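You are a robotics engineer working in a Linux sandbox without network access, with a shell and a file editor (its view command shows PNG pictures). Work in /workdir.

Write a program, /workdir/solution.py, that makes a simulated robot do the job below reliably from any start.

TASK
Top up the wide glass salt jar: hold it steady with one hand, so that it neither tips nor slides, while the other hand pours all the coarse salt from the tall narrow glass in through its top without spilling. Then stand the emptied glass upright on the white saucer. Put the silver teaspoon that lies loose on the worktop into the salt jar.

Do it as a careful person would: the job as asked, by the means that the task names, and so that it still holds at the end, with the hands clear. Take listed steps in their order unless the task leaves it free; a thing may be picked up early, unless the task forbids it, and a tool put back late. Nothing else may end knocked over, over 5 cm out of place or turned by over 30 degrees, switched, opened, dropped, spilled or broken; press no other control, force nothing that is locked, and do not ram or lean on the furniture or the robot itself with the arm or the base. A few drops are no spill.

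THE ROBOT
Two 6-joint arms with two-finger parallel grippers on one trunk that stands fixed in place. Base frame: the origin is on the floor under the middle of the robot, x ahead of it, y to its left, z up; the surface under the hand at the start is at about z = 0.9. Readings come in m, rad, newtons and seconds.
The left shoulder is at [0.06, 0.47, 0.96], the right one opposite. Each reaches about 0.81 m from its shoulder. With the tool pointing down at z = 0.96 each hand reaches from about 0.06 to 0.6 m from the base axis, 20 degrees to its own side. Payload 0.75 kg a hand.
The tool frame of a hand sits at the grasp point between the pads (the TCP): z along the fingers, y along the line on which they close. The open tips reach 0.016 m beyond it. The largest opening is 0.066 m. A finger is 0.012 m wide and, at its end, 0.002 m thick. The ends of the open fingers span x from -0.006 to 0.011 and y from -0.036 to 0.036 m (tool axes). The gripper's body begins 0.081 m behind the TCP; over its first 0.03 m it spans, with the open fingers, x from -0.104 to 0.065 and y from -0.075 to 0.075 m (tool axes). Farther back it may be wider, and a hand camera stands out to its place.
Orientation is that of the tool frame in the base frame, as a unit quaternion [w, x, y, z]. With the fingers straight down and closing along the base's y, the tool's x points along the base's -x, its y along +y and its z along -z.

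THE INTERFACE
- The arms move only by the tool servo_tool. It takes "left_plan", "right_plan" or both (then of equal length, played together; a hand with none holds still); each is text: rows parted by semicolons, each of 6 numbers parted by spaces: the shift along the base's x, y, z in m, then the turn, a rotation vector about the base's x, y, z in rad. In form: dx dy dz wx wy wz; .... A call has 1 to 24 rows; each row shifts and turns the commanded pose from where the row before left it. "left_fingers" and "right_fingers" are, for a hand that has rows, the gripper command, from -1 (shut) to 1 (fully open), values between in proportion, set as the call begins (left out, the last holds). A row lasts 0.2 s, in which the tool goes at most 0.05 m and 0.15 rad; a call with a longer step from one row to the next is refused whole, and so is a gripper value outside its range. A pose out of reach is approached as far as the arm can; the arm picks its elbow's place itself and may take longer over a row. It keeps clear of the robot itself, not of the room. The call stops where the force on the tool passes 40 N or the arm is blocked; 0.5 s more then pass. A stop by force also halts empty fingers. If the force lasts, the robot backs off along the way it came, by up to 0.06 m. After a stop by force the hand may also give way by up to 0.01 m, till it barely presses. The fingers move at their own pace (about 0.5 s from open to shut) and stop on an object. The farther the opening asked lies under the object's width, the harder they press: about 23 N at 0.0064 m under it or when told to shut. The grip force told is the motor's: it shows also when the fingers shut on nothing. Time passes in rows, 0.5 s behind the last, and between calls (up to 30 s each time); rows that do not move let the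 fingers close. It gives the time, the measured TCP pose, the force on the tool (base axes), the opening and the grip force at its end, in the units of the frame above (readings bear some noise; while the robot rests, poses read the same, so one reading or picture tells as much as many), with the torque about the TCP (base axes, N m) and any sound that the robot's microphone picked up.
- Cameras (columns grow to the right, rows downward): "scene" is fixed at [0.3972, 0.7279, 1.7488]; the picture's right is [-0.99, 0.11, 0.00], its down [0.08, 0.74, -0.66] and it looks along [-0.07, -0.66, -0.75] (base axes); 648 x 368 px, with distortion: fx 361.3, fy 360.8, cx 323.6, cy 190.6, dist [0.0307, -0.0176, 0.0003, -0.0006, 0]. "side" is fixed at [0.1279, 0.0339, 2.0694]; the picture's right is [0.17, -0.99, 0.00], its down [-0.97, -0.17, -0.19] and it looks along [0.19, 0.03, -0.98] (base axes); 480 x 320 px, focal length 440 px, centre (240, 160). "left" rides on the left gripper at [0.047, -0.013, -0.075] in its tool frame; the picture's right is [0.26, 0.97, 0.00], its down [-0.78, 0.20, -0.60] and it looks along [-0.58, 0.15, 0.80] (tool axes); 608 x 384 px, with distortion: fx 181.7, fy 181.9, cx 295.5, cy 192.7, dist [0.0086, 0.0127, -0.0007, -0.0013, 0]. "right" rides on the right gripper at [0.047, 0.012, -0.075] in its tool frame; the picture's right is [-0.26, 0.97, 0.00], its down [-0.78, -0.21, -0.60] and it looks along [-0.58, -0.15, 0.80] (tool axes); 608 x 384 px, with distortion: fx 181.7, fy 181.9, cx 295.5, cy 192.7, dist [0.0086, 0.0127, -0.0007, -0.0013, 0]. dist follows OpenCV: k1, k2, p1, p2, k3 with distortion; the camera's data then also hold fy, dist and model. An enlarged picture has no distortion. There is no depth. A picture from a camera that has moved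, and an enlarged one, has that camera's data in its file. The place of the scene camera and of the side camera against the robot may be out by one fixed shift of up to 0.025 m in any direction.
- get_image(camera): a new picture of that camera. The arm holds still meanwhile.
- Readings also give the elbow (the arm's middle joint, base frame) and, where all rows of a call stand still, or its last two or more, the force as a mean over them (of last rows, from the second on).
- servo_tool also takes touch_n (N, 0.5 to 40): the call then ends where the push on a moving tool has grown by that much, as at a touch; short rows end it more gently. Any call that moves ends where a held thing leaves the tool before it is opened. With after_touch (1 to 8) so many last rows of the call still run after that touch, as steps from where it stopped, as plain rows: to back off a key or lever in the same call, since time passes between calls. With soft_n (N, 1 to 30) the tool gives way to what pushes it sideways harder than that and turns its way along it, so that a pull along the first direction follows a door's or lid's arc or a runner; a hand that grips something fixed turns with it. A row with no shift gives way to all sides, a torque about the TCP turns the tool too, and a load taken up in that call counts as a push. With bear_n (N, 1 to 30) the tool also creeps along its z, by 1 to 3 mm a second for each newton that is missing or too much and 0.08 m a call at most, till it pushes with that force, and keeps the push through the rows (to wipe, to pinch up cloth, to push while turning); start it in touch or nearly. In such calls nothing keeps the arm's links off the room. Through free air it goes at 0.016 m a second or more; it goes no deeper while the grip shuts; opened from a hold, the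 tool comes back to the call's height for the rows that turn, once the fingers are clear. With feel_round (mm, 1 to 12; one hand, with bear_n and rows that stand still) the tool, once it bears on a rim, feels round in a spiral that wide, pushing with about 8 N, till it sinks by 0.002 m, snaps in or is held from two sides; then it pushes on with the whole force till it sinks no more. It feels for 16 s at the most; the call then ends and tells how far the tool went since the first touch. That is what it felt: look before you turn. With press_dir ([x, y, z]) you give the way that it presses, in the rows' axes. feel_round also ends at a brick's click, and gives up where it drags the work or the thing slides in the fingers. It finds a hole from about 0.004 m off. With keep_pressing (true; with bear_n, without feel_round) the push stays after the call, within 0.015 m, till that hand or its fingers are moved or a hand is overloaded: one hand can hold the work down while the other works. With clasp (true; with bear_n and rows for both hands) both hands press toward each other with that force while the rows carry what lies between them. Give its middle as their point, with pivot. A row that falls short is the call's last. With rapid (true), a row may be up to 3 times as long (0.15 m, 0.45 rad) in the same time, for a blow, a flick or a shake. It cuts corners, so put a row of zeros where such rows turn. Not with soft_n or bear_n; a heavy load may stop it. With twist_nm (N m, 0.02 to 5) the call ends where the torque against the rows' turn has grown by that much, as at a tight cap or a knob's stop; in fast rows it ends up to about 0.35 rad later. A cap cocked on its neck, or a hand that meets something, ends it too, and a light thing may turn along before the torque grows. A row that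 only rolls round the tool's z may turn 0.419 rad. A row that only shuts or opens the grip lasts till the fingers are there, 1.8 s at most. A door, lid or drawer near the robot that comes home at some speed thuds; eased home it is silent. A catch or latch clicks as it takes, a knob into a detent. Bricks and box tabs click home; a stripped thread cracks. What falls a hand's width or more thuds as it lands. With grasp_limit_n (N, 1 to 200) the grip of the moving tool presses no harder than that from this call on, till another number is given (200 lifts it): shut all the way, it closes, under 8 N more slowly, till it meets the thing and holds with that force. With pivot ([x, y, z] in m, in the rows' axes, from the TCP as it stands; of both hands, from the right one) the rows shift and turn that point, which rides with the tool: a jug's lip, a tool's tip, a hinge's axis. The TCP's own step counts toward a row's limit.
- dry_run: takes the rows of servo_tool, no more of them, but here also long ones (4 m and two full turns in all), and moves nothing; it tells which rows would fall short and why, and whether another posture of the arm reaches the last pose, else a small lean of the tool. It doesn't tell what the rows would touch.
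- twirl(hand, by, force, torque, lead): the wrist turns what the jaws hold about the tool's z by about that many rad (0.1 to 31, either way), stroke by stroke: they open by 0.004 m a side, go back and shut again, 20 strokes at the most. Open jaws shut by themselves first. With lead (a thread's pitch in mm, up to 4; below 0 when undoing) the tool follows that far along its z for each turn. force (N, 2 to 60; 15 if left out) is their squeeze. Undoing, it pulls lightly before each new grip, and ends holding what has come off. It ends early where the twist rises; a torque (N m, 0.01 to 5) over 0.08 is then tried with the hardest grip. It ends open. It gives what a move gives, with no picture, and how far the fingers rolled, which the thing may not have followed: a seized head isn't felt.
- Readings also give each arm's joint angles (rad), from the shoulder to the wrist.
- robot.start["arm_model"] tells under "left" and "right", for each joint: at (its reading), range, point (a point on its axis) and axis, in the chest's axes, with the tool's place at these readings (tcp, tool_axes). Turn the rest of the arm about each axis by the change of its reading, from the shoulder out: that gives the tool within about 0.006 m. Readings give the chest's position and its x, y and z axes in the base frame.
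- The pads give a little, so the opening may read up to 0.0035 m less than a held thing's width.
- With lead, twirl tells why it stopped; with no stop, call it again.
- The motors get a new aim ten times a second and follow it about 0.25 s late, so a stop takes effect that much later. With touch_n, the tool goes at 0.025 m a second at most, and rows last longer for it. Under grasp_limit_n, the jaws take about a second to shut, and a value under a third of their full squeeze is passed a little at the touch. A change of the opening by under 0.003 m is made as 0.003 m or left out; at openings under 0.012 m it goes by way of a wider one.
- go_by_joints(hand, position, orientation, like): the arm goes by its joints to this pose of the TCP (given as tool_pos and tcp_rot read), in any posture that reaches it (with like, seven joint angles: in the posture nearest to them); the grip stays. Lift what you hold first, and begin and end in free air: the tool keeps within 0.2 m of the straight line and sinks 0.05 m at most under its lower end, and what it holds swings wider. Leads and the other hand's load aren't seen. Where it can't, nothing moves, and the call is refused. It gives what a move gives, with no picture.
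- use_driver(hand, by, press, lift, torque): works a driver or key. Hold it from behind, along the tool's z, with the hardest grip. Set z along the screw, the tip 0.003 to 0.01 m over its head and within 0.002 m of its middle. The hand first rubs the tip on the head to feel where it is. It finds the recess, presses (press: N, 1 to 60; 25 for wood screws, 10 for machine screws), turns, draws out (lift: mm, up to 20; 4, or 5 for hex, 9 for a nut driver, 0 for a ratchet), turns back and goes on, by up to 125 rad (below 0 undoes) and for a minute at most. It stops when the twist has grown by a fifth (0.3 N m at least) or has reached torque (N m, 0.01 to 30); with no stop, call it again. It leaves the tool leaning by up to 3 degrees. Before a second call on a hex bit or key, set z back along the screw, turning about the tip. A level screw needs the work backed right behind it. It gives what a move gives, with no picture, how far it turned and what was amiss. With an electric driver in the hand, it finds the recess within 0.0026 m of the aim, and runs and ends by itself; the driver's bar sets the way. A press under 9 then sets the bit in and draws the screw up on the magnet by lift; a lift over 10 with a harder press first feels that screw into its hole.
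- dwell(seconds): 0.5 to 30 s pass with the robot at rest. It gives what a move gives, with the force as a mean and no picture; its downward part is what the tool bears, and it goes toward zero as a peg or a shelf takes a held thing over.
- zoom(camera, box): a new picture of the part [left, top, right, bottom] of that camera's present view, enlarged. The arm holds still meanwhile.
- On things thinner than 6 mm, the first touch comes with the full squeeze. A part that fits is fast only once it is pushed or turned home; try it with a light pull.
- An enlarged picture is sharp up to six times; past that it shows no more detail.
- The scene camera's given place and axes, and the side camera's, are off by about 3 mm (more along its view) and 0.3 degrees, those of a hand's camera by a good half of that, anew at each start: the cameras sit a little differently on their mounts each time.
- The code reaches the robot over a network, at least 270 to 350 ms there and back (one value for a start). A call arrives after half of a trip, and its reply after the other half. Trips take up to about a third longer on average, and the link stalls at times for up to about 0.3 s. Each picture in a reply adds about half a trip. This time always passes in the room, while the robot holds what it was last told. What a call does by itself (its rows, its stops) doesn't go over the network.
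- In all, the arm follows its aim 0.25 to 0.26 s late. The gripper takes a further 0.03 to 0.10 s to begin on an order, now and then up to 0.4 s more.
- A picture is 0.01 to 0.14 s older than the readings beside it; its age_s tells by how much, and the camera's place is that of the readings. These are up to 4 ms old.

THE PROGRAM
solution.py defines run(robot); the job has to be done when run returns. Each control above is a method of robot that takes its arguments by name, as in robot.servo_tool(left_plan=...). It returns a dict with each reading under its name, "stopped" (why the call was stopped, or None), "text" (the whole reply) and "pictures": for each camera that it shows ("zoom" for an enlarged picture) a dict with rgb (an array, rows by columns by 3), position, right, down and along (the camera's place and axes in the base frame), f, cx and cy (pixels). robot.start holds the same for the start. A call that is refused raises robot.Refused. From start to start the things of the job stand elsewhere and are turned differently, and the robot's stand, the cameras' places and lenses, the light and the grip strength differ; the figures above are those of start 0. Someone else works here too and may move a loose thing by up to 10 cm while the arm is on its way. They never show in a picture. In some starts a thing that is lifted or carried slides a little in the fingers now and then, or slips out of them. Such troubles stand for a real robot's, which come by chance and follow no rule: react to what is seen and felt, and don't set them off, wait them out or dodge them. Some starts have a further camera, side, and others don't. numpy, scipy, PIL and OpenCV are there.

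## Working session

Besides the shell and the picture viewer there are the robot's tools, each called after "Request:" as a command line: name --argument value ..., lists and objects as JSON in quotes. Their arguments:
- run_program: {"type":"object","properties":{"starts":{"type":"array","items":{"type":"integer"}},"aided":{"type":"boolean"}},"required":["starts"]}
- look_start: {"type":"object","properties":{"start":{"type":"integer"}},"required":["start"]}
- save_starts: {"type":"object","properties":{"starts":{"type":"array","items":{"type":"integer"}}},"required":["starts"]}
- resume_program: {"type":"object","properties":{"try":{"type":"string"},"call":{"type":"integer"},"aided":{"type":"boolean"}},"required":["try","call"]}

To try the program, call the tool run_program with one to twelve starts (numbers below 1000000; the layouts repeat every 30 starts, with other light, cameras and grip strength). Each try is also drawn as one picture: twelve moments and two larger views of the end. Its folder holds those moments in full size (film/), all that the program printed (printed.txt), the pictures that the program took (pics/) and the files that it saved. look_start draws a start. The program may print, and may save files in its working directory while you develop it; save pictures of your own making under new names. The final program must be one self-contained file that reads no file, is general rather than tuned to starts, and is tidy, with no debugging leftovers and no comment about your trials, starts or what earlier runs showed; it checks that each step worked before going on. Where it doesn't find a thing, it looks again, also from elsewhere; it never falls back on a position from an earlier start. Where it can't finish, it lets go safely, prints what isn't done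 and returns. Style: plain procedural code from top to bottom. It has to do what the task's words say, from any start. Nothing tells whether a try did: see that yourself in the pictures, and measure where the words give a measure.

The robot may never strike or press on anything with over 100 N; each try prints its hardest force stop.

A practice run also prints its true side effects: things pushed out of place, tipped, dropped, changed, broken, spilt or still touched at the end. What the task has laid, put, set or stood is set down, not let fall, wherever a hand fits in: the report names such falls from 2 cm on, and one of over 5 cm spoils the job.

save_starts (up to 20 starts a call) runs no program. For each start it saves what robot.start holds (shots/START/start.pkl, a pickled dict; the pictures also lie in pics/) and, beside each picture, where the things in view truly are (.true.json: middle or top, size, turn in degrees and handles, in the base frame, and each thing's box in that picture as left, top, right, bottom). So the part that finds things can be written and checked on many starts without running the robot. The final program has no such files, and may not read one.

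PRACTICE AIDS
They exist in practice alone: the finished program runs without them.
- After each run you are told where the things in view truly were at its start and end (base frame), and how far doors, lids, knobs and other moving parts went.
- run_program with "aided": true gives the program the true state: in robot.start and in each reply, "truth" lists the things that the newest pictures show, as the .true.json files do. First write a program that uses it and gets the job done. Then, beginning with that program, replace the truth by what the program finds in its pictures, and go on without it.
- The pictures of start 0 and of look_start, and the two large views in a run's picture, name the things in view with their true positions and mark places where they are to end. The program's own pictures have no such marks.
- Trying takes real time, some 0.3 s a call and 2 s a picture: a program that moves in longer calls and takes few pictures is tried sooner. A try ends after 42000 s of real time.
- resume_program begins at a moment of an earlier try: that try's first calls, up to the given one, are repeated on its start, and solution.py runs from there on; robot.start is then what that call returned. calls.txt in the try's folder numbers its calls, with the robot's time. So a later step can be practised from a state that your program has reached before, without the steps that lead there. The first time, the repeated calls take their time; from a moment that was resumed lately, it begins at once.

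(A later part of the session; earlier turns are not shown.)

Request:
run_program --starts '[12,19,9,5,23,0]' --aided true

```text
start 12: the program ran to its end; ended at 406 s after 175 calls; force stops 0; side effects: none; picture: runs/023_start12/film.png
truly, at the start (base frame, m): salt jar middle [0.34, 0.073, 0.959], turned -158.0 degrees; beer glass middle [0.481, -0.187, 0.963], turned -97.0 degrees; saucer middle [0.344, -0.179, 0.907], turned -167.0 degrees; long teaspoon middle [0.393, 0.422, 0.904], turned -56.0 degrees; saucepan middle [0.451, -0.752, 0.967], turned 75.0 degrees; slotted turner middle [0.635, -0.425, 0.951], turned -49.0 degrees; washer programme dial middle [0.192, 0.691, 0.793], turned to 0.0 degrees (shut 0.0, open 270.0)
truly, at the end (base frame, m): salt jar middle [0.34, 0.073, 0.959], turned -159.0 degrees; beer glass middle [0.349, -0.178, 0.969], turned -90.0 degrees; saucer middle [0.344, -0.179, 0.907], turned -167.0 degrees; long teaspoon middle [0.339, 0.071, 0.971], turned 82.0 degrees; dishwasher half load button middle [0.238, -0.211, 0.783], slid to -0.0 (shut 0.0, open 0.002); dishwasher delay button middle [0.238, -0.174, 0.783], slid to -0.0 (shut 0.0, open 0.002); dishwasher eco button middle [0.238, 0.119, 0.783], slid to -0.0 (shut 0.0, open 0.002); dishwasher auto button middle [0.238, 0.087, 0.783], slid to -0.0 (shut 0.0, open 0.002); dishwasher intensive button middle [0.238, 0.055, 0.783], slid to -0.0 (shut 0.0, open 0.002); dishwasher quick button middle [0.238, 0.023, 0.783], slid to -0.0 (shut 0.0, open 0.002)
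truly, parts that move: washer programme dial turns from 0 (shut) to 270 (open) degrees: 0 at the start, 0 to 0 on the way, 0 at the end; tongs arm turns from 0 (shut) to 18 (open) degrees: 0.2 at the start, 0.2 to 0.2 on the way, 0.2 at the end; washer start button slides from 0 (shut) to 2 (open) mm: -0 at the start, -0 to -0 on the way, -0 at the end; tongs lock ring slides from 0 (shut) to 6 (open) mm: 0 at the start, 0 to 0 on the way, 0 at the end; detergent drawer slides from 0 (shut) to 170 (open) mm: 0 at the start, 0 to 0 on the way, 0 at the end; dishwasher half load button slides from 0 (shut) to 2 (open) mm: -0 at the start, -0 to -0 on the way, -0 at the end; dishwasher delay button slides from 0 (shut) to 2 (open) mm: -0 at the start, -0 to -0 on the way, -0 at the end; dishwasher intensive button slides from 0 (shut) to 2 (open) mm: -0 at the start, -0 to -0 on the way, -0 at the end
Done: the salt is in the jar, the glass on the saucer and the teaspoon in the jar.

start 19: the program ran to its end; ended at 708 s after 340 calls; force stops 0; side effects: none; picture: runs/023_start19/film.png
truly, at the start (base frame, m): salt jar middle [0.534, -0.089, 0.959], turned 86.0 degrees; beer glass middle [0.547, -0.208, 0.963], turned 1.0 degrees; saucer middle [0.355, -0.179, 0.907], turned -2.0 degrees; long teaspoon middle [0.323, 0.219, 0.904], turned 106.0 degrees; dishwasher start button middle [0.288, -0.409, 0.783], slid to -0.0 (shut 0.0, open 0.002); washer extra rinse button middle [0.25, 0.462, 0.776], slid to -0.0 (shut 0.0, open 0.002); washer temperature button middle [0.25, 0.496, 0.776], slid to -0.0 (shut 0.0, open 0.002); washer spin speed button middle [0.25, 0.428, 0.776], slid to -0.0 (shut 0.0, open 0.002); washer programme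 dial middle [0.242, 0.59, 0.793], turned to 0.0 degrees (shut 0.0, open 270.0); washer start button middle [0.25, 0.333, 0.776], slid to -0.0 (shut 0.0, open 0.002); dishwasher delay button middle [0.288, -0.274, 0.783], slid to -0.0 (shut 0.0, open 0.002)
truly, at the end (base frame, m): salt jar middle [0.539, -0.089, 0.959], turned 89.0 degrees; beer glass middle [0.359, -0.182, 0.969], turned 75.0 degrees; saucer middle [0.355, -0.179, 0.907], turned -3.0 degrees; long teaspoon middle [0.549, -0.094, 0.976], turned -177.0 degrees; dishwasher delay button middle [0.288, -0.274, 0.783], slid to -0.0 (shut 0.0, open 0.002); dishwasher half load button middle [0.288, -0.311, 0.783], slid to -0.0 (shut 0.0, open 0.002); dishwasher quick button middle [0.288, -0.077, 0.783], slid to -0.0 (shut 0.0, open 0.002); dishwasher power button middle [0.288, 0.063, 0.783], slid to -0.0 (shut 0.0, open 0.002); dishwasher intensive button middle [0.288, -0.045, 0.783], slid to -0.0 (shut 0.0, open 0.002); dishwasher start button middle [0.288, -0.409, 0.783], slid to -0.0 (shut 0.0, open 0.002); dishwasher eco button middle [0.288, 0.019, 0.783], slid to -0.0 (shut 0.0, open 0.002); dishwasher auto button middle [0.288, -0.013, 0.783], slid to -0.0 (shut 0.0, open 0.002)
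truly, parts that move: dishwasher start button slides from 0 (shut) to 2 (open) mm: -0 at the start, -0 to -0 on the way, -0 at the end; washer extra rinse button slides from 0 (shut) to 2 (open) mm: -0 at the start, -0 to -0 on the way, -0 at the end; washer temperature button slides from 0 (shut) to 2 (open) mm: -0 at the start, -0 to -0 on the way, -0 at the end; washer spin speed button slides from 0 (shut) to 2 (open) mm: -0 at the start, -0 to -0 on the way, -0 at the end; washer programme dial turns from 0 (shut) to 270 (open) degrees: 0 at the start, 0 to 0 on the way, 0 at the end; washer start button slides from 0 (shut) to 2 (open) mm: -0 at the start, -0 to -0 on the way, -0 at the end; dishwasher delay button slides from 0 (shut) to 2 (open) mm: -0 at the start, -0 to -0 on the way, -0 at the end; dishwasher power button slides from 0 (shut) to 2 (open) mm: -0 at the start, -0 to -0 on the way, -0 at the end
  [116] carry_glass -> False
  [117] pour_salt -> False
  [211] hold_jar -> False
  [212] pour_salt -> False
  [244] hold_jar -> False
  [245] pour_salt -> False
Done: the salt is in the jar, the glass on the saucer and the teaspoon in the jar.

start 9: the program ran to its end; ended at 378 s after 163 calls; force stops 0; side effects: none; picture: runs/023_start9/film.png
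truly, at the start (base frame, m): salt jar middle [0.344, 0.096, 0.959], turned 112.0 degrees; beer glass middle [0.521, -0.083, 0.963], turned 149.0 degrees; saucer middle [0.345, -0.104, 0.907], turned -116.0 degrees; long teaspoon middle [0.481, 0.252, 0.904], turned -40.0 degrees; washer programme dial middle [0.192, 0.641, 0.793], turned to 0.0 degrees (shut 0.0, open 270.0); slotted turner middle [0.635, -0.475, 0.951], turned -49.0 degrees; saucepan middle [0.451, -0.802, 0.967], turned 75.0 degrees
truly, at the end (base frame, m): salt jar middle [0.345, 0.095, 0.959], turned 113.0 degrees; beer glass middle [0.346, -0.103, 0.969], turned 150.0 degrees; saucer middle [0.345, -0.104, 0.907], turned -116.0 degrees; long teaspoon middle [0.348, 0.092, 0.983], turned 164.0 degrees; dishwasher delay button middle [0.238, -0.224, 0.783], slid to -0.0 (shut 0.0, open 0.002); dishwasher power button middle [0.238, 0.113, 0.783], slid to -0.0 (shut 0.0, open 0.002); dishwasher eco button middle [0.238, 0.069, 0.783], slid to -0.0 (shut 0.0, open 0.002); dishwasher auto button middle [0.238, 0.037, 0.783], slid to -0.0 (shut 0.0, open 0.002); dishwasher quick button middle [0.238, -0.027, 0.783], slid to -0.0 (shut 0.0, open 0.002); dishwasher intensive button middle [0.238, 0.005, 0.783], slid to -0.0 (shut 0.0, open 0.002)
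truly, parts that move: washer programme dial turns from 0 (shut) to 270 (open) degrees: 0 at the start, 0 to 0 on the way, 0 at the end; tongs arm turns from 0 (shut) to 18 (open) degrees: 0.2 at the start, 0.2 to 0.2 on the way, 0.2 at the end; tongs lock ring slides from 0 (shut) to 6 (open) mm: 0 at the start, 0 to 0 on the way, 0 at the end; dishwasher delay button slides from 0 (shut) to 2 (open) mm: -0 at the start, -0 to -0 on the way, -0 at the end; dishwasher eco button slides from 0 (shut) to 2 (open) mm: -0 at the start, -0 to -0 on the way, -0 at the end; dishwasher power button slides from 0 (shut) to 2 (open) mm: -0 at the start, -0 to -0 on the way, -0 at the end; dishwasher auto button slides from 0 (shut) to 2 (open) mm: -0 at the start, -0 to -0 on the way, -0 at the end; dishwasher intensive button slides from 0 (shut) to 2 (open) mm: -0 at the start, -0 to -0 on the way, -0 at the end
Done: the salt is in the jar, the glass on the saucer and the teaspoon in the jar.

start 5: the program ran to its end; ended at 506 s after 239 calls; force stops 0; side effects: none; picture: runs/023_start5/film.png
truly, at the start (base frame, m): salt jar middle [0.297, -0.048, 0.959], turned 171.0 degrees; beer glass middle [0.544, -0.068, 0.963], turned -98.0 degrees; saucer middle [0.414, -0.292, 0.907], turned 95.0 degrees; long teaspoon middle [0.508, 0.163, 0.904], turned -20.0 degrees; washer spin speed button middle [0.2, 0.478, 0.776], slid to -0.0 (shut 0.0, open 0.002); washer extra rinse button middle [0.2, 0.512, 0.776], slid to -0.0 (shut 0.0, open 0.002); washer temperature button middle [0.2, 0.546, 0.776], slid to -0.0 (shut 0.0, open 0.002); washer start button middle [0.2, 0.384, 0.776], slid to -0.0 (shut 0.0, open 0.002); washer programme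 dial middle [0.192, 0.641, 0.793], turned to 0.0 degrees (shut 0.0, open 270.0); slotted turner middle [0.635, -0.475, 0.951], turned -49.0 degrees; saucepan middle [0.451, -0.802, 0.967], turned 75.0 degrees
truly, at the end (base frame, m): salt jar middle [0.3, -0.049, 0.959], turned 174.0 degrees; beer glass middle [0.415, -0.296, 0.969], turned -152.0 degrees; saucer middle [0.414, -0.292, 0.907], turned 95.0 degrees; long teaspoon middle [0.309, -0.054, 0.979], turned 104.0 degrees; dishwasher delay button middle [0.238, -0.224, 0.783], slid to -0.0 (shut 0.0, open 0.002); dishwasher power button middle [0.238, 0.113, 0.783], slid to -0.0 (shut 0.0, open 0.002); dishwasher eco button middle [0.238, 0.069, 0.783], slid to -0.0 (shut 0.0, open 0.002); washer start button middle [0.2, 0.384, 0.776], slid to -0.0 (shut 0.0, open 0.002); dishwasher auto button middle [0.238, 0.037, 0.783], slid to -0.0 (shut 0.0, open 0.002); dishwasher quick button middle [0.238, -0.027, 0.783], slid to -0.0 (shut 0.0, open 0.002); dishwasher intensive button middle [0.238, 0.005, 0.783], slid to -0.0 (shut 0.0, open 0.002); washer spin speed button middle [0.2, 0.478, 0.776], slid to -0.0 (shut 0.0, open 0.002); washer extra rinse button middle [0.2, 0.512, 0.776], slid to -0.0 (shut 0.0, open 0.002)
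truly, parts that move: washer spin speed button slides from 0 (shut) to 2 (open) mm: -0 at the start, -0 to -0 on the way, -0 at the end; washer extra rinse button slides from 0 (shut) to 2 (open) mm: -0 at the start, -0 to -0 on the way, -0 at the end; washer temperature button slides from 0 (shut) to 2 (open) mm: -0 at the start, -0 to -0 on the way, -0 at the end; washer start button slides from 0 (shut) to 2 (open) mm: -0 at the start, -0 to -0 on the way, -0 at the end; washer programme dial turns from 0 (shut) to 270 (open) degrees: 0 at the start, 0 to 0 on the way, 0 at the end; dishwasher power button slides from 0 (shut) to 2 (open) mm: -0 at the start, -0 to -0 on the way, -0 at the end; dishwasher eco button slides from 0 (shut) to 2 (open) mm: -0 at the start, -0 to -0 on the way, -0 at the end; dishwasher auto button slides from 0 (shut) to 2 (open) mm: -0 at the start, -0 to -0 on the way, -0 at the end
  [118] carry_glass -> False
  [119] pour_salt -> False
Done: the salt is in the jar, the glass on the saucer and the teaspoon in the jar.

start 23: the program ran to its end; ended at 597 s after 297 calls; force stops 0; side effects: none; picture: runs/023_start23/film.png
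truly, at the start (base frame, m): salt jar middle [0.42, -0.076, 0.959], turned 104.0 degrees; beer glass middle [0.578, -0.144, 0.963], turned 134.0 degrees; saucer middle [0.361, -0.272, 0.907], turned -19.0 degrees; long teaspoon middle [0.462, 0.237, 0.904], turned 9.0 degrees; washer programme dial middle [0.192, 0.641, 0.793], turned to 0.0 degrees (shut 0.0, open 270.0); slotted turner middle [0.635, -0.475, 0.951], turned -49.0 degrees; saucepan middle [0.451, -0.802, 0.967], turned 75.0 degrees
truly, at the end (base frame, m): salt jar middle [0.427, -0.084, 0.959], turned 116.0 degrees; beer glass middle [0.365, -0.273, 0.969], turned 39.0 degrees; saucer middle [0.361, -0.272, 0.907], turned -19.0 degrees; long teaspoon middle [0.432, -0.091, 0.981], turned 147.0 degrees; dishwasher delay button middle [0.238, -0.224, 0.783], slid to -0.0 (shut 0.0, open 0.002); dishwasher power button middle [0.238, 0.113, 0.783], slid to -0.0 (shut 0.0, open 0.002); dishwasher eco button middle [0.238, 0.069, 0.783], slid to -0.0 (shut 0.0, open 0.002); dishwasher quick button middle [0.238, -0.027, 0.783], slid to -0.0 (shut 0.0, open 0.002); dishwasher auto button middle [0.238, 0.037, 0.783], slid to -0.0 (shut 0.0, open 0.002); dishwasher intensive button middle [0.238, 0.005, 0.783], slid to -0.0 (shut 0.0, open 0.002)
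truly, parts that move: washer programme dial turns from 0 (shut) to 270 (open) degrees: 0 at the start, 0 to 0 on the way, 0 at the end; tongs arm turns from 0 (shut) to 18 (open) degrees: 0.2 at the start, 0.2 to 0.2 on the way, 0.2 at the end; tongs lock ring slides from 0 (shut) to 6 (open) mm: 0 at the start, 0 to 0 on the way, 0 at the end; dishwasher power button slides from 0 (shut) to 2 (open) mm: -0 at the start, -0 to -0 on the way, -0 at the end; dishwasher eco button slides from 0 (shut) to 2 (open) mm: -0 at the start, -0 to -0 on the way, -0 at the end; dishwasher auto button slides from 0 (shut) to 2 (open) mm: -0 at the start, -0 to -0 on the way, -0 at the end; dishwasher intensive button slides from 0 (shut) to 2 (open) mm: -0 at the start, -0 to -0 on the way, -0 at the end; dishwasher quick button slides from 0 (shut) to 2 (open) mm: -0 at the start, -0 to -0 on the way, -0 at the end
  [120] carry_glass -> False
  [121] pour_salt -> False
  [222] carry_glass -> False
  [223] pour_salt -> False
Done: the salt is in the jar, the glass on the saucer and the teaspoon in the jar.

start 0: the program ran to its end; ended at 534 s after 264 calls; force stops 0; side effects: none; picture: runs/023_start0/film.png
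truly, at the start (base frame, m): salt jar middle [0.339, 0.022, 0.959], turned -59.0 degrees; beer glass middle [0.536, -0.022, 0.963], turned -98.0 degrees; saucer middle [0.522, -0.162, 0.907], turned -23.0 degrees; long teaspoon middle [0.554, 0.359, 0.904], turned -125.0 degrees; washer start button middle [0.25, 0.434, 0.776], slid to -0.0 (shut 0.0, open 0.002); washer spin speed button middle [0.25, 0.528, 0.776], slid to -0.0 (shut 0.0, open 0.002); washer extra rinse button middle [0.25, 0.562, 0.776], slid to -0.0 (shut 0.0, open 0.002); washer temperature button middle [0.25, 0.596, 0.776], slid to -0.0 (shut 0.0, open 0.002); saucepan middle [0.501, -0.752, 0.967], turned 75.0 degrees; washer programme dial middle [0.242, 0.691, 0.793], turned to 0.0 degrees (shut 0.0, open 270.0)
truly, at the end (base frame, m): salt jar middle [0.341, 0.024, 0.959], turned -61.0 degrees; beer glass middle [0.524, -0.163, 0.969], turned -136.0 degrees; saucer middle [0.522, -0.162, 0.907], turned -23.0 degrees; long teaspoon middle [0.343, 0.02, 0.974], turned 73.0 degrees; dishwasher power button middle [0.288, 0.163, 0.783], slid to -0.0 (shut 0.0, open 0.002); dishwasher half load button middle [0.288, -0.211, 0.783], slid to -0.0 (shut 0.0, open 0.002); dishwasher delay button middle [0.288, -0.174, 0.783], slid to -0.0 (shut 0.0, open 0.002); dishwasher eco button middle [0.288, 0.119, 0.783], slid to -0.0 (shut 0.0, open 0.002); dishwasher start button middle [0.288, -0.309, 0.783], slid to -0.0 (shut 0.0, open 0.002); dishwasher auto button middle [0.288, 0.087, 0.783], slid to -0.0 (shut 0.0, open 0.002); dishwasher intensive button middle [0.288, 0.055, 0.783], slid to -0.0 (shut 0.0, open 0.002); dishwasher quick button middle [0.288, 0.023, 0.783], slid to -0.0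 (shut 0.0, open 0.002)
truly, parts that move: washer start button slides from 0 (shut) to 2 (open) mm: -0 at the start, -0 to -0 on the way, -0 at the end; washer spin speed button slides from 0 (shut) to 2 (open) mm: -0 at the start, -0 to -0 on the way, -0 at the end; washer extra rinse button slides from 0 (shut) to 2 (open) mm: -0 at the start, -0 to -0 on the way, -0 at the end; washer temperature button slides from 0 (shut) to 2 (open) mm: -0 at the start, -0 to -0 on the way, -0 at the end; washer programme dial turns from 0 (shut) to 270 (open) degrees: 0 at the start, 0 to 0 on the way, 0 at the end; dishwasher auto button slides from 0 (shut) to 2 (open) mm: -0 at the start, -0 to -0 on the way, -0 at the end; dishwasher intensive button slides from 0 (shut) to 2 (open) mm: -0 at the start, -0 to -0 on the way, -0 at the end; dishwasher eco button slides from 0 (shut) to 2 (open) mm: -0 at the start, -0 to -0 on the way, -0 at the end
  [234] come_to left spoon -> False
  [235] take_spoon -> False
  [236] put_spoon -> False
  [266] grip_thing left spoon -> False
  [267] take_spoon -> False
  [268] put_spoon -> False
  [299] grip_thing left spoon -> False
  [300] take_spoon -> False
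  [301] put_spoon -> False
  [364] grip_thing left spoon -> False
  [365] take_spoon -> False
  [366] put_spoon -> False
Done: the salt is in the jar, the glass on the saucer and the teaspoon in the jar.
```

```bash
cd /workdir/dev; cat marks.py trace.py sg.py sg2.py slips.py est.py; python3 slips.py ../runs/023_start19 ../runs/023_start5 ../runs/023_start23 ../runs/023_start0 ../runs/023_start12
```

```text
import pickle,sys
L=pickle.load(open(sys.argv[1]+'/log.pkl','rb'))
out=[]
for i,e in enumerate(L):
    if e[0]=='mark': out.append('\n[%d] %s:'%(i,e[1]['text']))
    elif e[2].get('pictures') and i: out.append(' %d%s%s'%(i,e[1].get('camera','')[:2],'z' if e[0]=='zoom' else ''))
print(''.join(out))
from off import *
np.set_printoptions(precision=4,suppress=True,linewidth=200)
L,world,shots=load(sys.argv[1]); a,b=int(sys.argv[2]),int(sys.argv[3])
T={}
for i in range(len(L)):
    n,k,r=L[i][:3]
    if 'time' in r: take_readings(world,r)
    new={NAMES[t['name']]:t for t in r.get('truth',[]) if t['name'] in NAMES}
    ch=' '.join('%s%s y%s t%s'%(q,t['centre'],t.get('yaw'),t.get('tilt')) for q,t in new.items() if q in T and (t['centre']!=T[q]['centre'] or t.get('tilt')!=T[q].get('tilt')))
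    T.update(new)
    if not a<=i<b: continue
    if n=='mark':
        th=L[i][3].get('things',{})
        print(i,k['text'],*['%s%s'%(q,np.round(th[q][0][:2],4)) for q in th if q in k['text']])
    elif n=='servo_tool':
        h='left' if 'left_plan' in k else 'right'
        print(i,'t%.0f'%r['time'],h[0],k[h+'_plan'].count(';')+1,tool_pose(world,h)[0],r[h+'_contact_force'],r[h+'_opening'],ch)
    elif ch: print(i,n,ch)
from off import *
import off,re
_b=best_of; last=[]
def bo(*a):
    r=_b(*a); last[:]=r; return r
off.best_of=bo
for run in sys.argv[1:]:
    L,world,shots=load(run); out=[]
    for i,s in shots.items():
        if isinstance(i,str) or s['camera']!='right' or s['snap'].get('holding',{}).get('right')!='glass' or s['opening']['right']<0.04: continue
        for k in('grip','load','holding','calibration'): world[k]=s['snap'][k].copy()
        world['joints']=s['joints']; t=time.time()
        see_grip(world,s); p,R=held_pose(world,'right'); tr=s['truth']['glass']
        old=L[i+1][1].get('text','').split()[-1:]
        far=np.abs(last[0][:3]).max()>0.006 or np.abs(last[0][3:]).max()>0.1
        out.append('%.2f'%last[1]+('[%d %s tilt %.0f/%s e%s old%s]'%(i,np.rint(1e3*last[0]).astype(int),np.arccos(R[2,2])/DEG,tr.get('tilt'),np.rint(1e3*(p+0.0625*R[:,2]-tr['centre'])).astype(int),old) if far else ''))
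    print(run[-11:],*out,'%.1fs'%(time.time()-t),flush=True)
from off import *
import off,re
from est import draw_est
_b=best_of; last=[]
def bo(*a):
    r=_b(*a); last[:]=r; return r
off.best_of=bo
ims=[];lab=[]
for spec in sys.argv[1:]:
    run,idx=spec.split(':'); L,world,shots=load(run)
    for i in map(int,idx.split(',')):
        s=shots[i]
        for k in('grip','load','holding','calibration'): world[k]=s['snap'][k].copy()
        world['joints']=s['joints']; off.SEEN=-1
        see_grip(world,s); p,R=held_pose(world,'right'); tr=s['truth']['glass']
        print(i,np.rint(1e3*last[0]).astype(int),'%.2f'%last[1],'tilt %.0f/%s'%(np.arccos(R[2,2])/DEG,tr.get('tilt')),np.rint(1e3*(p+0.0625*R[:,2]-tr['centre'])))
        im=draw_est(world,s,{'glass':(p,R)},1,0.9); dots(im,s,camera_pose(world,s),carry_points((p,R),ring(np.zeros(2),0.0295,0.1235)),(255,0,0),1)
        g=np.clip(128+s['green']/0.0006,0,255).astype(np.uint8)
        ims+=[im[:,100:500],cv2.cvtColor(g,cv2.COLOR_GRAY2BGR)[:,100:500]]; lab+=[i,'']
montage(ims,4,'/workdir/v/m1.png',1,lab)
from off import *
for run in sys.argv[1:]:
    try: L=pickle.load(open(run+'/log.pkl','rb'))
    except Exception as e: continue
    world=new_world(L[0][2]); world['calibration']=L[-1][3]['calibration']; last={}; out=[]
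    for i,e in enumerate(L):
        n,k,r,s=e
        if 'time' not in r: continue
        take_readings(world,r)
        for h,name in (('right','glass'),('left','spoon')):
            t=[t for t in r.get('truth',[]) if NAMES.get(t['name'])==name]
            if s.get('holding',{}).get(h)!=name: last.pop(h,None); continue
            if not t: continue
            p,R=tool_pose(world,h); loc=(np.array(t[0]['centre'])-p)@R
            if h in last and n=='servo_tool' and h+'_plan' in k and h+'_fingers' not in k:
                d=np.linalg.norm(loc-last[h][0])
                if d>0.007 or r[h+'_finger_force']<15: out.append('[%d %s z%.0f>%.0f d%s f%.0f o%.1f>%.1f t%s]'%(i,name,last[h][1]*1e3-900,t[0]['centre'][2]*1e3-900,np.rint(1e3*(loc-last[h][0])).astype(int),r[h+'_finger_force'],last[h][2]*1e3,r[h+'_opening']*1e3,t[0].get('tilt')))
            last[h]=loc,t[0]['centre'][2],r[h+'_opening']
    print(run.split('/')[-1],*out,flush=True)
from off import *
def draw_est(world,shot,things,sc=1,gam=0.8):
    im=canvas(shot,sc,gam); pose=camera_pose(world,shot)
    for name,(p,R) in things.items():
        eye=(pose[0]-p)@R
        dots(im,shot,pose,carry_points((p,R),outline(name,eye,0)),(0,0,255),sc)
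        if name=='jar': dots(im,shot,pose,np.vstack([ring(p,r,TOP+JAR_HEIGHT) for r in (0.063,0.058)]),(255,0,0),sc)
    for h in HANDS:
        _,_,p,R=forward(world['arm'][h],shot['joints'][h]+world['calibration'][OFFSETS[h]]); g=shot['opening'][h]/2+0.001
        dots(im,shot,pose,carry_points((p,R),np.array([[x,s*g,0.016] for x in (-0.004,0.007) for s in (-1,1)])),(0,255,0),sc)
    return im
def after(L,i):
    j=i+1
    while j<len(L)-1 and L[j][0]!='servo_tool': j+=1
    return L[j-1][3]['things'] if L[j-1][3] else {}
if __name__=='__main__':
    ims=[];lab=[]
    for spec in sys.argv[3:]:
        run,idx=spec.split(':'); L,world,shots=load(run)
        for i in map(int,idx.split(',')):
            ims.append(draw_est(world,shots[i],after(L,i),float(sys.argv[2]))); lab.append(i)
    montage(ims,int(sys.argv[1]),'/workdir/v/m1.png',1,lab)
023_start19 [113 glass z86>150 d[36  1 13] f33 o53.9>55.0 t12]
023_start5 [115 glass z84>75 d[70  1 22] f33 o54.2>56.5 t5] [123 glass z87>126 d[ 3 -1 -7] f33 o56.5>56.5 t3]
023_start23 [117 glass z93>67 d[52  3 23] f29 o53.6>55.6 t2] [215 glass z63>64 d[6 0 4] f29 o51.2>51.6 t0] [219 glass z69>68 d[29  3 27] f29 o51.6>54.4 t2] [374 glass z211>172 d[-10   7  -1] f26 o51.2>50.8 t78] [375 glass z172>93 d[3 7 2] f26 o50.8>50.8 t4] [464 spoon z52>198 d[ 7  9 -1] f29 o10.0>10.0 t60] [465 spoon z198>207 d[-7  7  0] f29 o10.0>10.0 t71]
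023_start0 [410 spoon z50>222 d[ 6 11 -5] f23 o10.4>10.4 t36] [411 spoon z222>199 d[-7  2  1] f23 o10.4>10.4 t45]
023_start12 [256 spoon z58>232 d[ 7 -2  1] f33 o10.3>10.3 t41] [257 spoon z232>194 d[1 8 1] f34 o10.3>10.3 t53]
```

```bash
cd /workdir/dev; python3 trace.py 023_start5 100 135 | cut -c1-220
```

```text
100 close_look jar -> True jar[ 0.3021 -0.05  ]
101 t166 l 6 [ 0.3596 -0.0418  1.0185] [-8.9, 13.7, -1.1] 0.034 glass[0.546, -0.067, 0.963] y-97.0 t0
102 t168 l 4 [ 0.3581 -0.0422  1.0142] [0.9, -1.9, 5.1] 0.034 
103 t169 l 1 [ 0.3586 -0.0407  1.0113] [3.3, -3.1, 1.2] 0.034 
104 t172 l 1 [ 0.3571 -0.0417  1.0121] [-1.1, -0.8, -0.6] 0.0092 jar[0.298, -0.047, 0.959] y170.0 t0
105 set_fingers left -> 0.0092
107 best_of -> [-1  1  0] 0.66
108 close_look jar -> True jar[ 0.3012 -0.0488]
109 hold_jar -> True jar[ 0.3012 -0.0488]
110 plan_pour -> [30. -1. 13. 14.]
111 t175 r 5 [ 0.5471 -0.0737  0.9665] [-0.4, 0.2, -12.7] 0.0542 glass[0.547, -0.067, 0.971] y-98.0 t2
112 t176 r 4 [ 0.5476 -0.0747  0.9794] [14.9, 10.0, -9.0] 0.0542 glass[0.547, -0.068, 0.984] y-98.0 t0
114 best_of -> [-1  1  1  8  3] 0.82
115 t182 r 8 [ 0.4943 -0.1368  1.0429] [13.4, 11.9, -5.9] 0.0565 glass[0.5, -0.127, 0.975] y-90.0 t5
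117 best_of -> [ 4 -2 71 15  8] 0.49
118 carry_glass -> False
119 pour_salt -> False
120 t186 r 4 [ 0.4943 -0.1347  1.0546] [-0.3, 0.9, -12.7] 0.0565 glass[0.501, -0.124, 0.987] y-90.0 t5
122 best_of -> [ 2 -1  0  5 20] 0.65
123 t190 r 7 [ 0.4985 -0.1388  1.0945] [-8.1, -11.3, -4.2] 0.0565 glass[0.502, -0.133, 1.026] y-100.0 t3
125 best_of -> [ -1   1   0  68 -29] 0.71
126 t194 r 6 [ 0.4989 -0.1296  1.0652] [-8.7, -10.2, -3.2] 0.0565 glass[0.497, -0.128, 0.996] y-105.0 t3
127 get_image glass[0.497, -0.127, 0.997] y-105.0 t3
128 best_of -> [ 0 -1  0  7  8] 0.71
129 carry_glass -> True
130 t198 r 6 [ 0.4983 -0.1306  1.05  ] [1.4, 0.9, 3.3] 0.0565 glass[0.5, -0.126, 0.983] y-105.0 t1
131 t200 r 4 [ 0.5007 -0.1304  1.0556] [-8.3, -11.7, -2.9] 0.0565 glass[0.503, -0.126, 0.988] y-105.0 t2
132 t202 r 6 [ 0.5006 -0.1308  1.041 ] [1.7, 2.0, 4.3] 0.0565 glass[0.504, -0.127, 0.973] y-105.0 t2
133 t203 r 1 [ 0.5009 -0.1306  1.0386] [0.9, 1.5, 3.8] 0.0565 glass[0.504, -0.126, 0.971] y-105.0 t2
134 t204 r 1 [ 0.5009 -0.1302  1.037 ] [0.9, 1.1, 3.8] 0.0565 glass[0.504, -0.126, 0.969] y-105.0 t2
```

```bash
cd /workdir/dev; python3 trace.py 023_start0 222 415 | cut -c1-200
```

```text
222 travel right -> True
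223 stand_glass -> True glass[ 0.5284 -0.1684]
224 plan_spoon -> True spoon[0.5604 0.3538]
225 t320 l 1 [0.4216 0.1994 1.123 ] [-3.4, 1.3, -1.6] 0.0296 
226 set_fingers left -> 0.0296
227 t324 l 13 [0.5807 0.3771 0.9654] [-25.8, 4.5, -6.2] 0.0296 spoon[0.508, 0.374, 0.904] y-129.0 t0
228 travel left -> True
229 get_image spoon[0.494, 0.379, 0.904] y-133.0 t0
232 best_of -> [ 500  375 3967] 0.61
233 search spoon -> [0.5004 0.375  0.9   ] [0. 0. 1.] 0.61 spoon[0.5604 0.3538]
234 come_to left spoon -> False spoon[0.5004 0.375 ]
235 take_spoon -> False spoon[0.5004 0.375 ]
236 put_spoon -> False spoon[0.5004 0.375 ]
237 t328 l 4 [0.577  0.379  0.9593] [30.0, -4.6, 4.0] 0.0296 
242 recover -> None
243 plan_spoon -> True spoon[0.5004 0.375 ]
244 t334 l 1 [0.5768 0.379  0.96  ] [20.6, -3.6, 2.1] 0.0296 
245 set_fingers left -> 0.0296
246 t337 l 9 [0.5189 0.3981 0.9694] [9.4, -1.2, 3.7] 0.0296 
247 travel left -> True
251 best_of -> [ 0  2 -4] 0.66
252 close_look spoon -> True spoon[0.5001 0.3768]
253 come_to left spoon -> True spoon[0.5001 0.3768]
254 t340 l 6 [0.5184 0.4001 0.9394] [3.1, -0.1, 6.4] 0.0296 
255 t342 l 4 [0.5211 0.3986 0.9372] [-17.2, 1.7, -0.6] 0.0296 
257 best_of -> [0 0 0] 0.68
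258 close_look spoon -> True spoon[0.5002 0.3772]
259 t344 l 5 [0.5239 0.3991 0.9323] [12.0, -2.9, 18.3] 0.0296 
260 t346 l 1 [0.5238 0.3995 0.9311] [10.1, -2.6, 20.0] 0.0296 
261 t346 l 1 [0.5242 0.3995 0.9316] [8.6, -1.3, 20.2] 0.0296 
262 t348 l 1 [0.5239 0.3995 0.931 ] [-0.9, -1.0, 13.9] 0.0296 
263 sink_to_touch left -> True
264 t349 l 1 [0.5235 0.4002 0.9316] [-9.8, -0.2, 8.9] 0.0 
265 set_fingers left -> 0.0
266 grip_thing left spoon -> False spoon[0.5002 0.3772]
267 take_spoon -> False spoon[0.5002 0.3772]
268 put_spoon -> False spoon[0.5002 0.3772]
269 t350 l 1 [0.5232 0.4002 0.9323] [-13.4, 0.8, 7.5] 0.024 
270 set_fingers left -> 0.024
271 t352 l 6 [0.5198 0.3941 0.9608] [-6.3, 1.6, -7.6] 0.024 
276 recover -> None
277 plan_spoon -> True spoon[0.5002 0.3772]
278 t358 l 1 [0.5205 0.3932 0.962 ] [-1.4, 0.3, -3.4] 0.03 
279 set_fingers left -> 0.03
280 t360 l 4 [0.5188 0.3986 0.9588] [13.4, -1.4, -1.7] 0.03 
281 travel left -> True
285 best_of -> [0 0 0] 0.67
286 close_look spoon -> True spoon[0.5004 0.377 ]
287 come_to left spoon -> True spoon[0.5004 0.377 ]
288 t363 l 5 [0.5202 0.3996 0.9383] [6.1, -0.9, 6.5] 0.03 
290 best_of -> [0 0 0] 0.68
291 close_look spoon -> True spoon[0.5002 0.3773]
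292 t366 l 6 [0.523  0.4001 0.932 ] [4.6, 0.3, 12.3] 0.03 
293 t367 l 1 [0.5238 0.3995 0.9318] [8.8, -0.1, 16.9] 0.03 
294 t368 l 1 [0.524  0.3997 0.9312] [9.5, -0.5, 18.2] 0.03 
295 t369 l 1 [0.5242 0.3997 0.9312] [3.2, 1.2, 11.4] 0.03 
296 sink_to_touch left -> True
297 t370 l 1 [0.5236 0.3997 0.9312] [-2.6, 0.7, 9.2] 0.0 
298 set_fingers left -> 0.0
299 grip_thing left spoon -> False spoon[0.5002 0.3773]
300 take_spoon -> False spoon[0.5002 0.3773]
301 put_spoon -> False spoon[0.5002 0.3773]
302 t371 l 1 [0.5236 0.3997 0.9312] [5.2, 0.5, 12.8] 0.024 
303 set_fingers left -> 0.024
304 t373 l 6 [0.5217 0.3987 0.9577] [-0.1, -0.7, -8.7] 0.024 
305 t377 l 14 [0.4033 0.3151 1.0891] [15.3, -5.0, 4.9] 0.024 
306 t381 l 13 [0.2456 0.3625 1.1338] [9.1, -4.9, 7.4] 0.024 
307 travel left -> True
309 t385 l 12 [0.2821 0.0991 1.1277] [-9.2, 16.5, -12.9] 0.024 
310 travel left -> True
312 t389 l 12 [0.454  0.2619 1.1242] [-0.4, -0.2, -8.7] 0.024 
313 travel left -> True
315 t395 l 17 [0.0679 0.2138 1.0751] [1.9, -9.8, 8.1] 0.024 
316 travel left -> True
317 t400 r 20 [ 0.2523 -0.3592  1.1329] [-8.1, -3.5, -11.8] 0.066 
318 travel right -> True
320 t404 r 12 [ 0.2824 -0.0996  1.1251] [-9.2, -17.9, -13.9] 0.066 
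321 travel right -> True
323 t408 r 12 [ 0.4516 -0.2587  1.1292] [-1.9, -0.1, -6.9] 0.066 
324 travel right -> True
326 t414 r 18 [ 0.0716 -0.2126  1.0705] [2.1, 10.8, 8.8] 0.066 
327 travel right -> True
334 best_of -> [344  20   0] 0.77
335 search jar -> [0.3444 0.0196 0.9   ] [0. 0. 1.] 0.77
336 best_of -> [ 500  374 3951] 0.77
337 search spoon -> [0.5004 0.3744 0.9   ] [0. 0. 1.] 0.77
338 recover -> None
339 plan_spoon -> True spoon[0.5004 0.3744]
340 t435 l 1 [0.0674 0.2148 1.0749] [-1.5, -4.4, 0.3] 0.03 
341 set_fingers left -> 0.03
342 t440 l 21 [0.5133 0.3888 0.9618] [-22.0, 1.1, -5.7] 0.03 
343 travel left -> True
347 best_of -> [ 0  3 12] 0.68
348 close_look spoon -> True spoon[0.5002 0.377 ]
349 come_to left spoon -> True spoon[0.5002 0.377 ]
350 t444 l 5 [0.509  0.3865 0.9415] [21.3, -3.5, 8.4] 0.03 
351 t445 l 4 [0.5099 0.3859 0.9416] [-18.3, 0.8, 2.2] 0.03 
352 t447 l 4 [0.5112 0.3867 0.9406] [-17.7, -1.8, 4.1] 0.03 
353 t449 l 4 [0.511  0.3862 0.9409] [-5.1, -4.2, 11.8] 0.03 
355 best_of -> [ 0  0 -3] 0.68
356 close_look spoon -> True spoon[0.5002 0.3775]
357 t451 l 6 [0.514  0.387  0.9386] [7.4, -6.9, 29.7] 0.03 
358 t452 l 1 [0.5148 0.3876 0.9381] [13.2, -7.1, 32.5] 0.03 
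359 t453 l 1 [0.5154 0.3875 0.938 ] [7.9, -7.3, 31.9] 0.03 
360 t454 l 1 [0.5152 0.3875 0.9373] [6.1, -5.6, 26.2] 0.03 
361 sink_to_touch left -> True
362 t456 l 1 [0.5148 0.3872 0.9379] [13.9, -7.9, 28.7] 0.0 
363 set_fingers left -> 0.0
364 grip_thing left spoon -> False spoon[0.5002 0.3775]
365 take_spoon -> False spoon[0.5002 0.3775]
366 put_spoon -> False spoon[0.5002 0.3775]
367 t457 l 1 [0.5148 0.3872 0.9379] [3.1, -6.3, 25.0] 0.024 
368 set_fingers left -> 0.024
369 t459 l 6 [0.5097 0.3865 0.9525] [-18.9, 1.4, -4.0] 0.024 
374 recover -> None
375 plan_spoon -> True spoon[0.5002 0.3775]
376 t464 l 1 [0.5102 0.3865 0.9527] [-21.0, 1.8, -4.1] 0.03 
377 set_fingers left -> 0.03
378 t467 l 7 [0.52   0.4004 0.949 ] [22.4, -3.4, 1.9] 0.03 
379 travel left -> True
383 best_of -> [0 0 0] 0.66
384 close_look spoon -> True spoon[0.5003 0.3772]
385 come_to left spoon -> True spoon[0.5003 0.3772]
386 t470 l 5 [0.5182 0.3987 0.9342] [21.6, -2.1, 0.7] 0.03 
387 t472 l 4 [0.5226 0.3984 0.9381] [2.7, 0.0, -5.7] 0.03 
389 best_of -> [0 0 0] 0.67
390 close_look spoon -> True spoon[0.5004 0.3772]
391 t475 l 6 [0.5228 0.3999 0.93  ] [6.4, -2.6, 9.3] 0.03 
392 t476 l 1 [0.5228 0.3999 0.93  ] [0.7, -0.9, 8.7] 0.03 
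393 t477 l 1 [0.5228 0.3994 0.9294] [3.7, -2.4, 10.1] 0.03 
394 t478 l 1 [0.5228 0.3976 0.9273] [5.7, -3.7, 12.4] 0.03 
395 t479 l 1 [0.5229 0.3976 0.927 ] [6.0, -1.5, 12.3] 0.03 
396 t480 l 1 [0.5232 0.3966 0.9264] [4.8, -3.4, 11.7] 0.03 
397 t481 l 1 [0.5235 0.3966 0.9253] [4.9, -4.2, 14.2] 0.03 
398 t482 l 1 [0.5237 0.3965 0.924 ] [3.3, -3.7, 14.7] 0.03 
399 t483 l 1 [0.5245 0.396  0.9235] [4.2, -3.0, 15.5] 0.03 
400 t484 l 1 [0.5241 0.3961 0.9196] [5.0, -4.8, 12.8] 0.03 
401 t485 l 1 [0.524  0.3951 0.919 ] [5.3, -4.2, 14.6] 0.03 
402 t486 l 1 [0.5248 0.3951 0.9185] [4.4, -5.3, 15.3] 0.03 
403 t487 l 1 [0.5246 0.3958 0.917 ] [-4.6, -2.2, 11.6] 0.0298 
404 sink_to_touch left -> True
405 t488 l 1 [0.523  0.3995 0.917 ] [3.6, -1.1, 15.9] 0.0104 spoon[0.494, 0.38, 0.904] y-133.0 t0
406 set_fingers left -> 0.0104
407 grip_thing left spoon -> True
408 t491 l 8 [0.5219 0.3997 0.9623] [0.8, 0.1, -9.6] 0.0104 spoon[0.493, 0.381, 0.95] y-133.0 t2
409 take_spoon -> True
410 t497 l 22 [0.4821 0.1571 1.1213] [2.8, 0.2, -6.5] 0.0104 spoon[0.509, 0.148, 1.122] y-15.0 t36
411 t502 l 21 [ 0.3362 -0.0006  1.1299] [-7.2, 9.7, -4.8] 0.0104 spoon[0.336, 0.018, 1.099] y75.0 t45
412 travel left -> True
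```

```bash
cd /workdir/dev; python3 trace.py 023_start19 195 275 | cut -c1-200
```

```text
196 best_of -> [ 1 -2  0] 0.57
197 close_look jar -> True jar[ 0.5369 -0.0901]
198 come_to left jar -> True jar[ 0.5369 -0.0901]
199 t264 l 5 [ 0.5613 -0.0392  1.042 ] [-6.7, 9.2, 0.6] 0.0339 
200 t266 l 4 [ 0.5611 -0.0393  1.038 ] [13.0, -17.0, 6.0] 0.0339 
202 best_of -> [1 0 0] 0.56
203 close_look jar -> True jar[ 0.5379 -0.0896]
204 t268 l 6 [ 0.5717 -0.046   1.0215] [-16.8, 20.0, -2.5] 0.0339 
205 t270 l 4 [ 0.5729 -0.0445  1.0184] [3.9, -7.2, 4.8] 0.0339 
206 t271 l 4 [ 0.5724 -0.0429  1.0111] [15.8, -19.8, 6.1] 0.0339 
207 t273 l 4 [ 0.5716 -0.0462  1.0249] [4.6, -6.1, 1.2] 0.0339 
208 t274 l 1 [ 0.5712 -0.0459  1.0289] [-15.7, 20.6, -6.4] 0.0339 
209 t277 l 1 [ 0.5717 -0.0458  1.0308] [9.5, -11.5, 7.0] 0.0 
210 set_fingers left -> 0.0
211 hold_jar -> False jar[ 0.5379 -0.0896]
212 pour_salt -> False
213 t278 l 1 [ 0.5716 -0.0456  1.0298] [12.5, -16.5, 6.3] 0.0341 
214 set_fingers left -> 0.0341
215 t280 l 6 [ 0.5517 -0.0305  1.0442] [21.8, -26.5, 4.6] 0.0341 
220 recover -> None
221 plan_hold -> 8.8
222 t284 l 1 [ 0.5514 -0.0302  1.0443] [18.2, -22.4, 3.3] 0.0341 
223 set_fingers left -> 0.0341
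224 t286 l 4 [ 0.5524 -0.032   1.071 ] [-0.3, 1.4, -1.5] 0.0341 
225 travel left -> True
229 best_of -> [0 0 0] 0.52
230 close_look jar -> True jar[ 0.5374 -0.0901]
231 come_to left jar -> True jar[ 0.5374 -0.0901]
232 t290 l 7 [ 0.5604 -0.0393  1.0333] [-19.3, 23.2, -5.6] 0.0341 
233 t291 l 4 [ 0.5617 -0.0394  1.0368] [-5.7, 5.5, -3.9] 0.0341 
235 best_of -> [0 0 0] 0.60
236 close_look jar -> True jar[ 0.5372 -0.0901]
237 t294 l 6 [ 0.5723 -0.0453  1.022 ] [-18.7, 22.7, -2.3] 0.0341 
238 t296 l 4 [ 0.5717 -0.0462  1.0219] [-1.1, 0.1, 2.5] 0.0341 
239 t297 l 4 [ 0.5709 -0.0447  1.0096] [-7.3, 8.8, -4.8] 0.0341 
240 t299 l 4 [ 0.5723 -0.0442  1.0226] [15.9, -19.8, 5.1] 0.0341 
241 t300 l 1 [ 0.5723 -0.0441  1.0241] [-14.1, 19.7, -6.4] 0.0341 
242 t303 l 1 [ 0.5703 -0.0461  1.0292] [-13.9, 16.7, -4.8] 0.0 jar[0.536, -0.088, 0.959] y87.0 t0
243 set_fingers left -> 0.0
244 hold_jar -> False jar[ 0.5372 -0.0901]
245 pour_salt -> False
246 t304 l 1 [ 0.5704 -0.0451  1.0329] [-16.2, 21.7, -6.7] 0.0341 
247 set_fingers left -> 0.0341
248 t306 l 6 [ 0.5523 -0.0352  1.0405] [14.4, -17.2, -1.1] 0.0341 
249 t308 r 5 [ 0.525  -0.2447  0.9625] [0.1, -0.9, -12.1] 0.0541 glass[0.525, -0.238, 0.973] y-37.0 t1
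250 t310 r 4 [ 0.5254 -0.2449  0.9724] [17.2, 3.4, -8.4] 0.0541 glass[0.526, -0.238, 0.984] y-38.0 t0
252 best_of -> [0 1 0 3 2] 0.85
253 t314 r 4 [ 0.5258 -0.245   0.9872] [1.0, 2.4, -12.2] 0.0539 glass[0.526, -0.238, 0.999] y-38.0 t0
255 best_of -> [  1   0   0 -15   7] 0.88
256 carry_glass -> True
257 t318 r 4 [ 0.5241 -0.2461  0.9796] [2.7, -0.8, 3.4] 0.0539 glass[0.524, -0.239, 0.99] y-37.0 t1
258 t320 r 4 [ 0.5251 -0.2464  0.9748] [-9.3, -3.4, 0.3] 0.0539 glass[0.525, -0.24, 0.986] y-38.0 t1
259 t322 r 4 [ 0.5267 -0.2444  0.9769] [-14.3, -2.3, -1.3] 0.0539 glass[0.527, -0.238, 0.988] y-38.0 t1
260 t324 r 6 [ 0.5258 -0.2469  0.9595] [3.2, -1.1, 4.0] 0.0539 glass[0.526, -0.24, 0.97] y-38.0 t1
261 t325 r 1 [ 0.5259 -0.2469  0.9582] [1.8, 0.2, 4.0] 0.0539 glass[0.526, -0.24, 0.969] y-38.0 t1
262 t326 r 1 [ 0.5262 -0.2469  0.9566] [2.4, 1.3, 3.7] 0.0539 glass[0.526, -0.24, 0.967] y-38.0 t1
263 t327 r 1 [ 0.5254 -0.2471  0.953 ] [1.5, 0.9, 3.9] 0.0539 glass[0.526, -0.24, 0.964] y-38.0 t1
264 t328 r 1 [ 0.5258 -0.2471  0.952 ] [2.6, 0.5, 4.9] 0.0539 glass[0.526, -0.24, 0.963] y-38.0 t1
265 t329 r 1 [ 0.526  -0.2472  0.9522] [1.5, 1.3, 5.3] 0.0539 glass[0.527, -0.241, 0.963] y-38.0 t1
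266 t330 r 1 [ 0.5265 -0.2471  0.952 ] [0.3, 1.3, 7.7] 0.0539 
267 t331 r 1 [ 0.5271 -0.2476  0.9515] [1.7, 0.9, 7.3] 0.0539 glass[0.527, -0.241, 0.963] y-39.0 t0
268 t332 r 1 [ 0.5273 -0.2473  0.9512] [-1.3, -0.7, 8.7] 0.0539 
269 t333 r 1 [ 0.5273 -0.2469  0.9516] [0.7, -0.4, 11.6] 0.0539 glass[0.528, -0.24, 0.963] y-39.0 t0
270 t334 r 1 [ 0.5277 -0.2468  0.9513] [-2.4, 0.3, 11.7] 0.0539 
271 t335 r 1 [ 0.5282 -0.2465  0.9514] [-2.2, -0.3, 11.9] 0.0539 
272 t336 r 1 [ 0.5282 -0.2464  0.9518] [0.7, 0.9, 13.0] 0.0539 
273 t337 r 1 [ 0.5279 -0.2465  0.9513] [-0.4, 0.3, 9.2] 0.0539 
274 sink_to_touch right -> True
```

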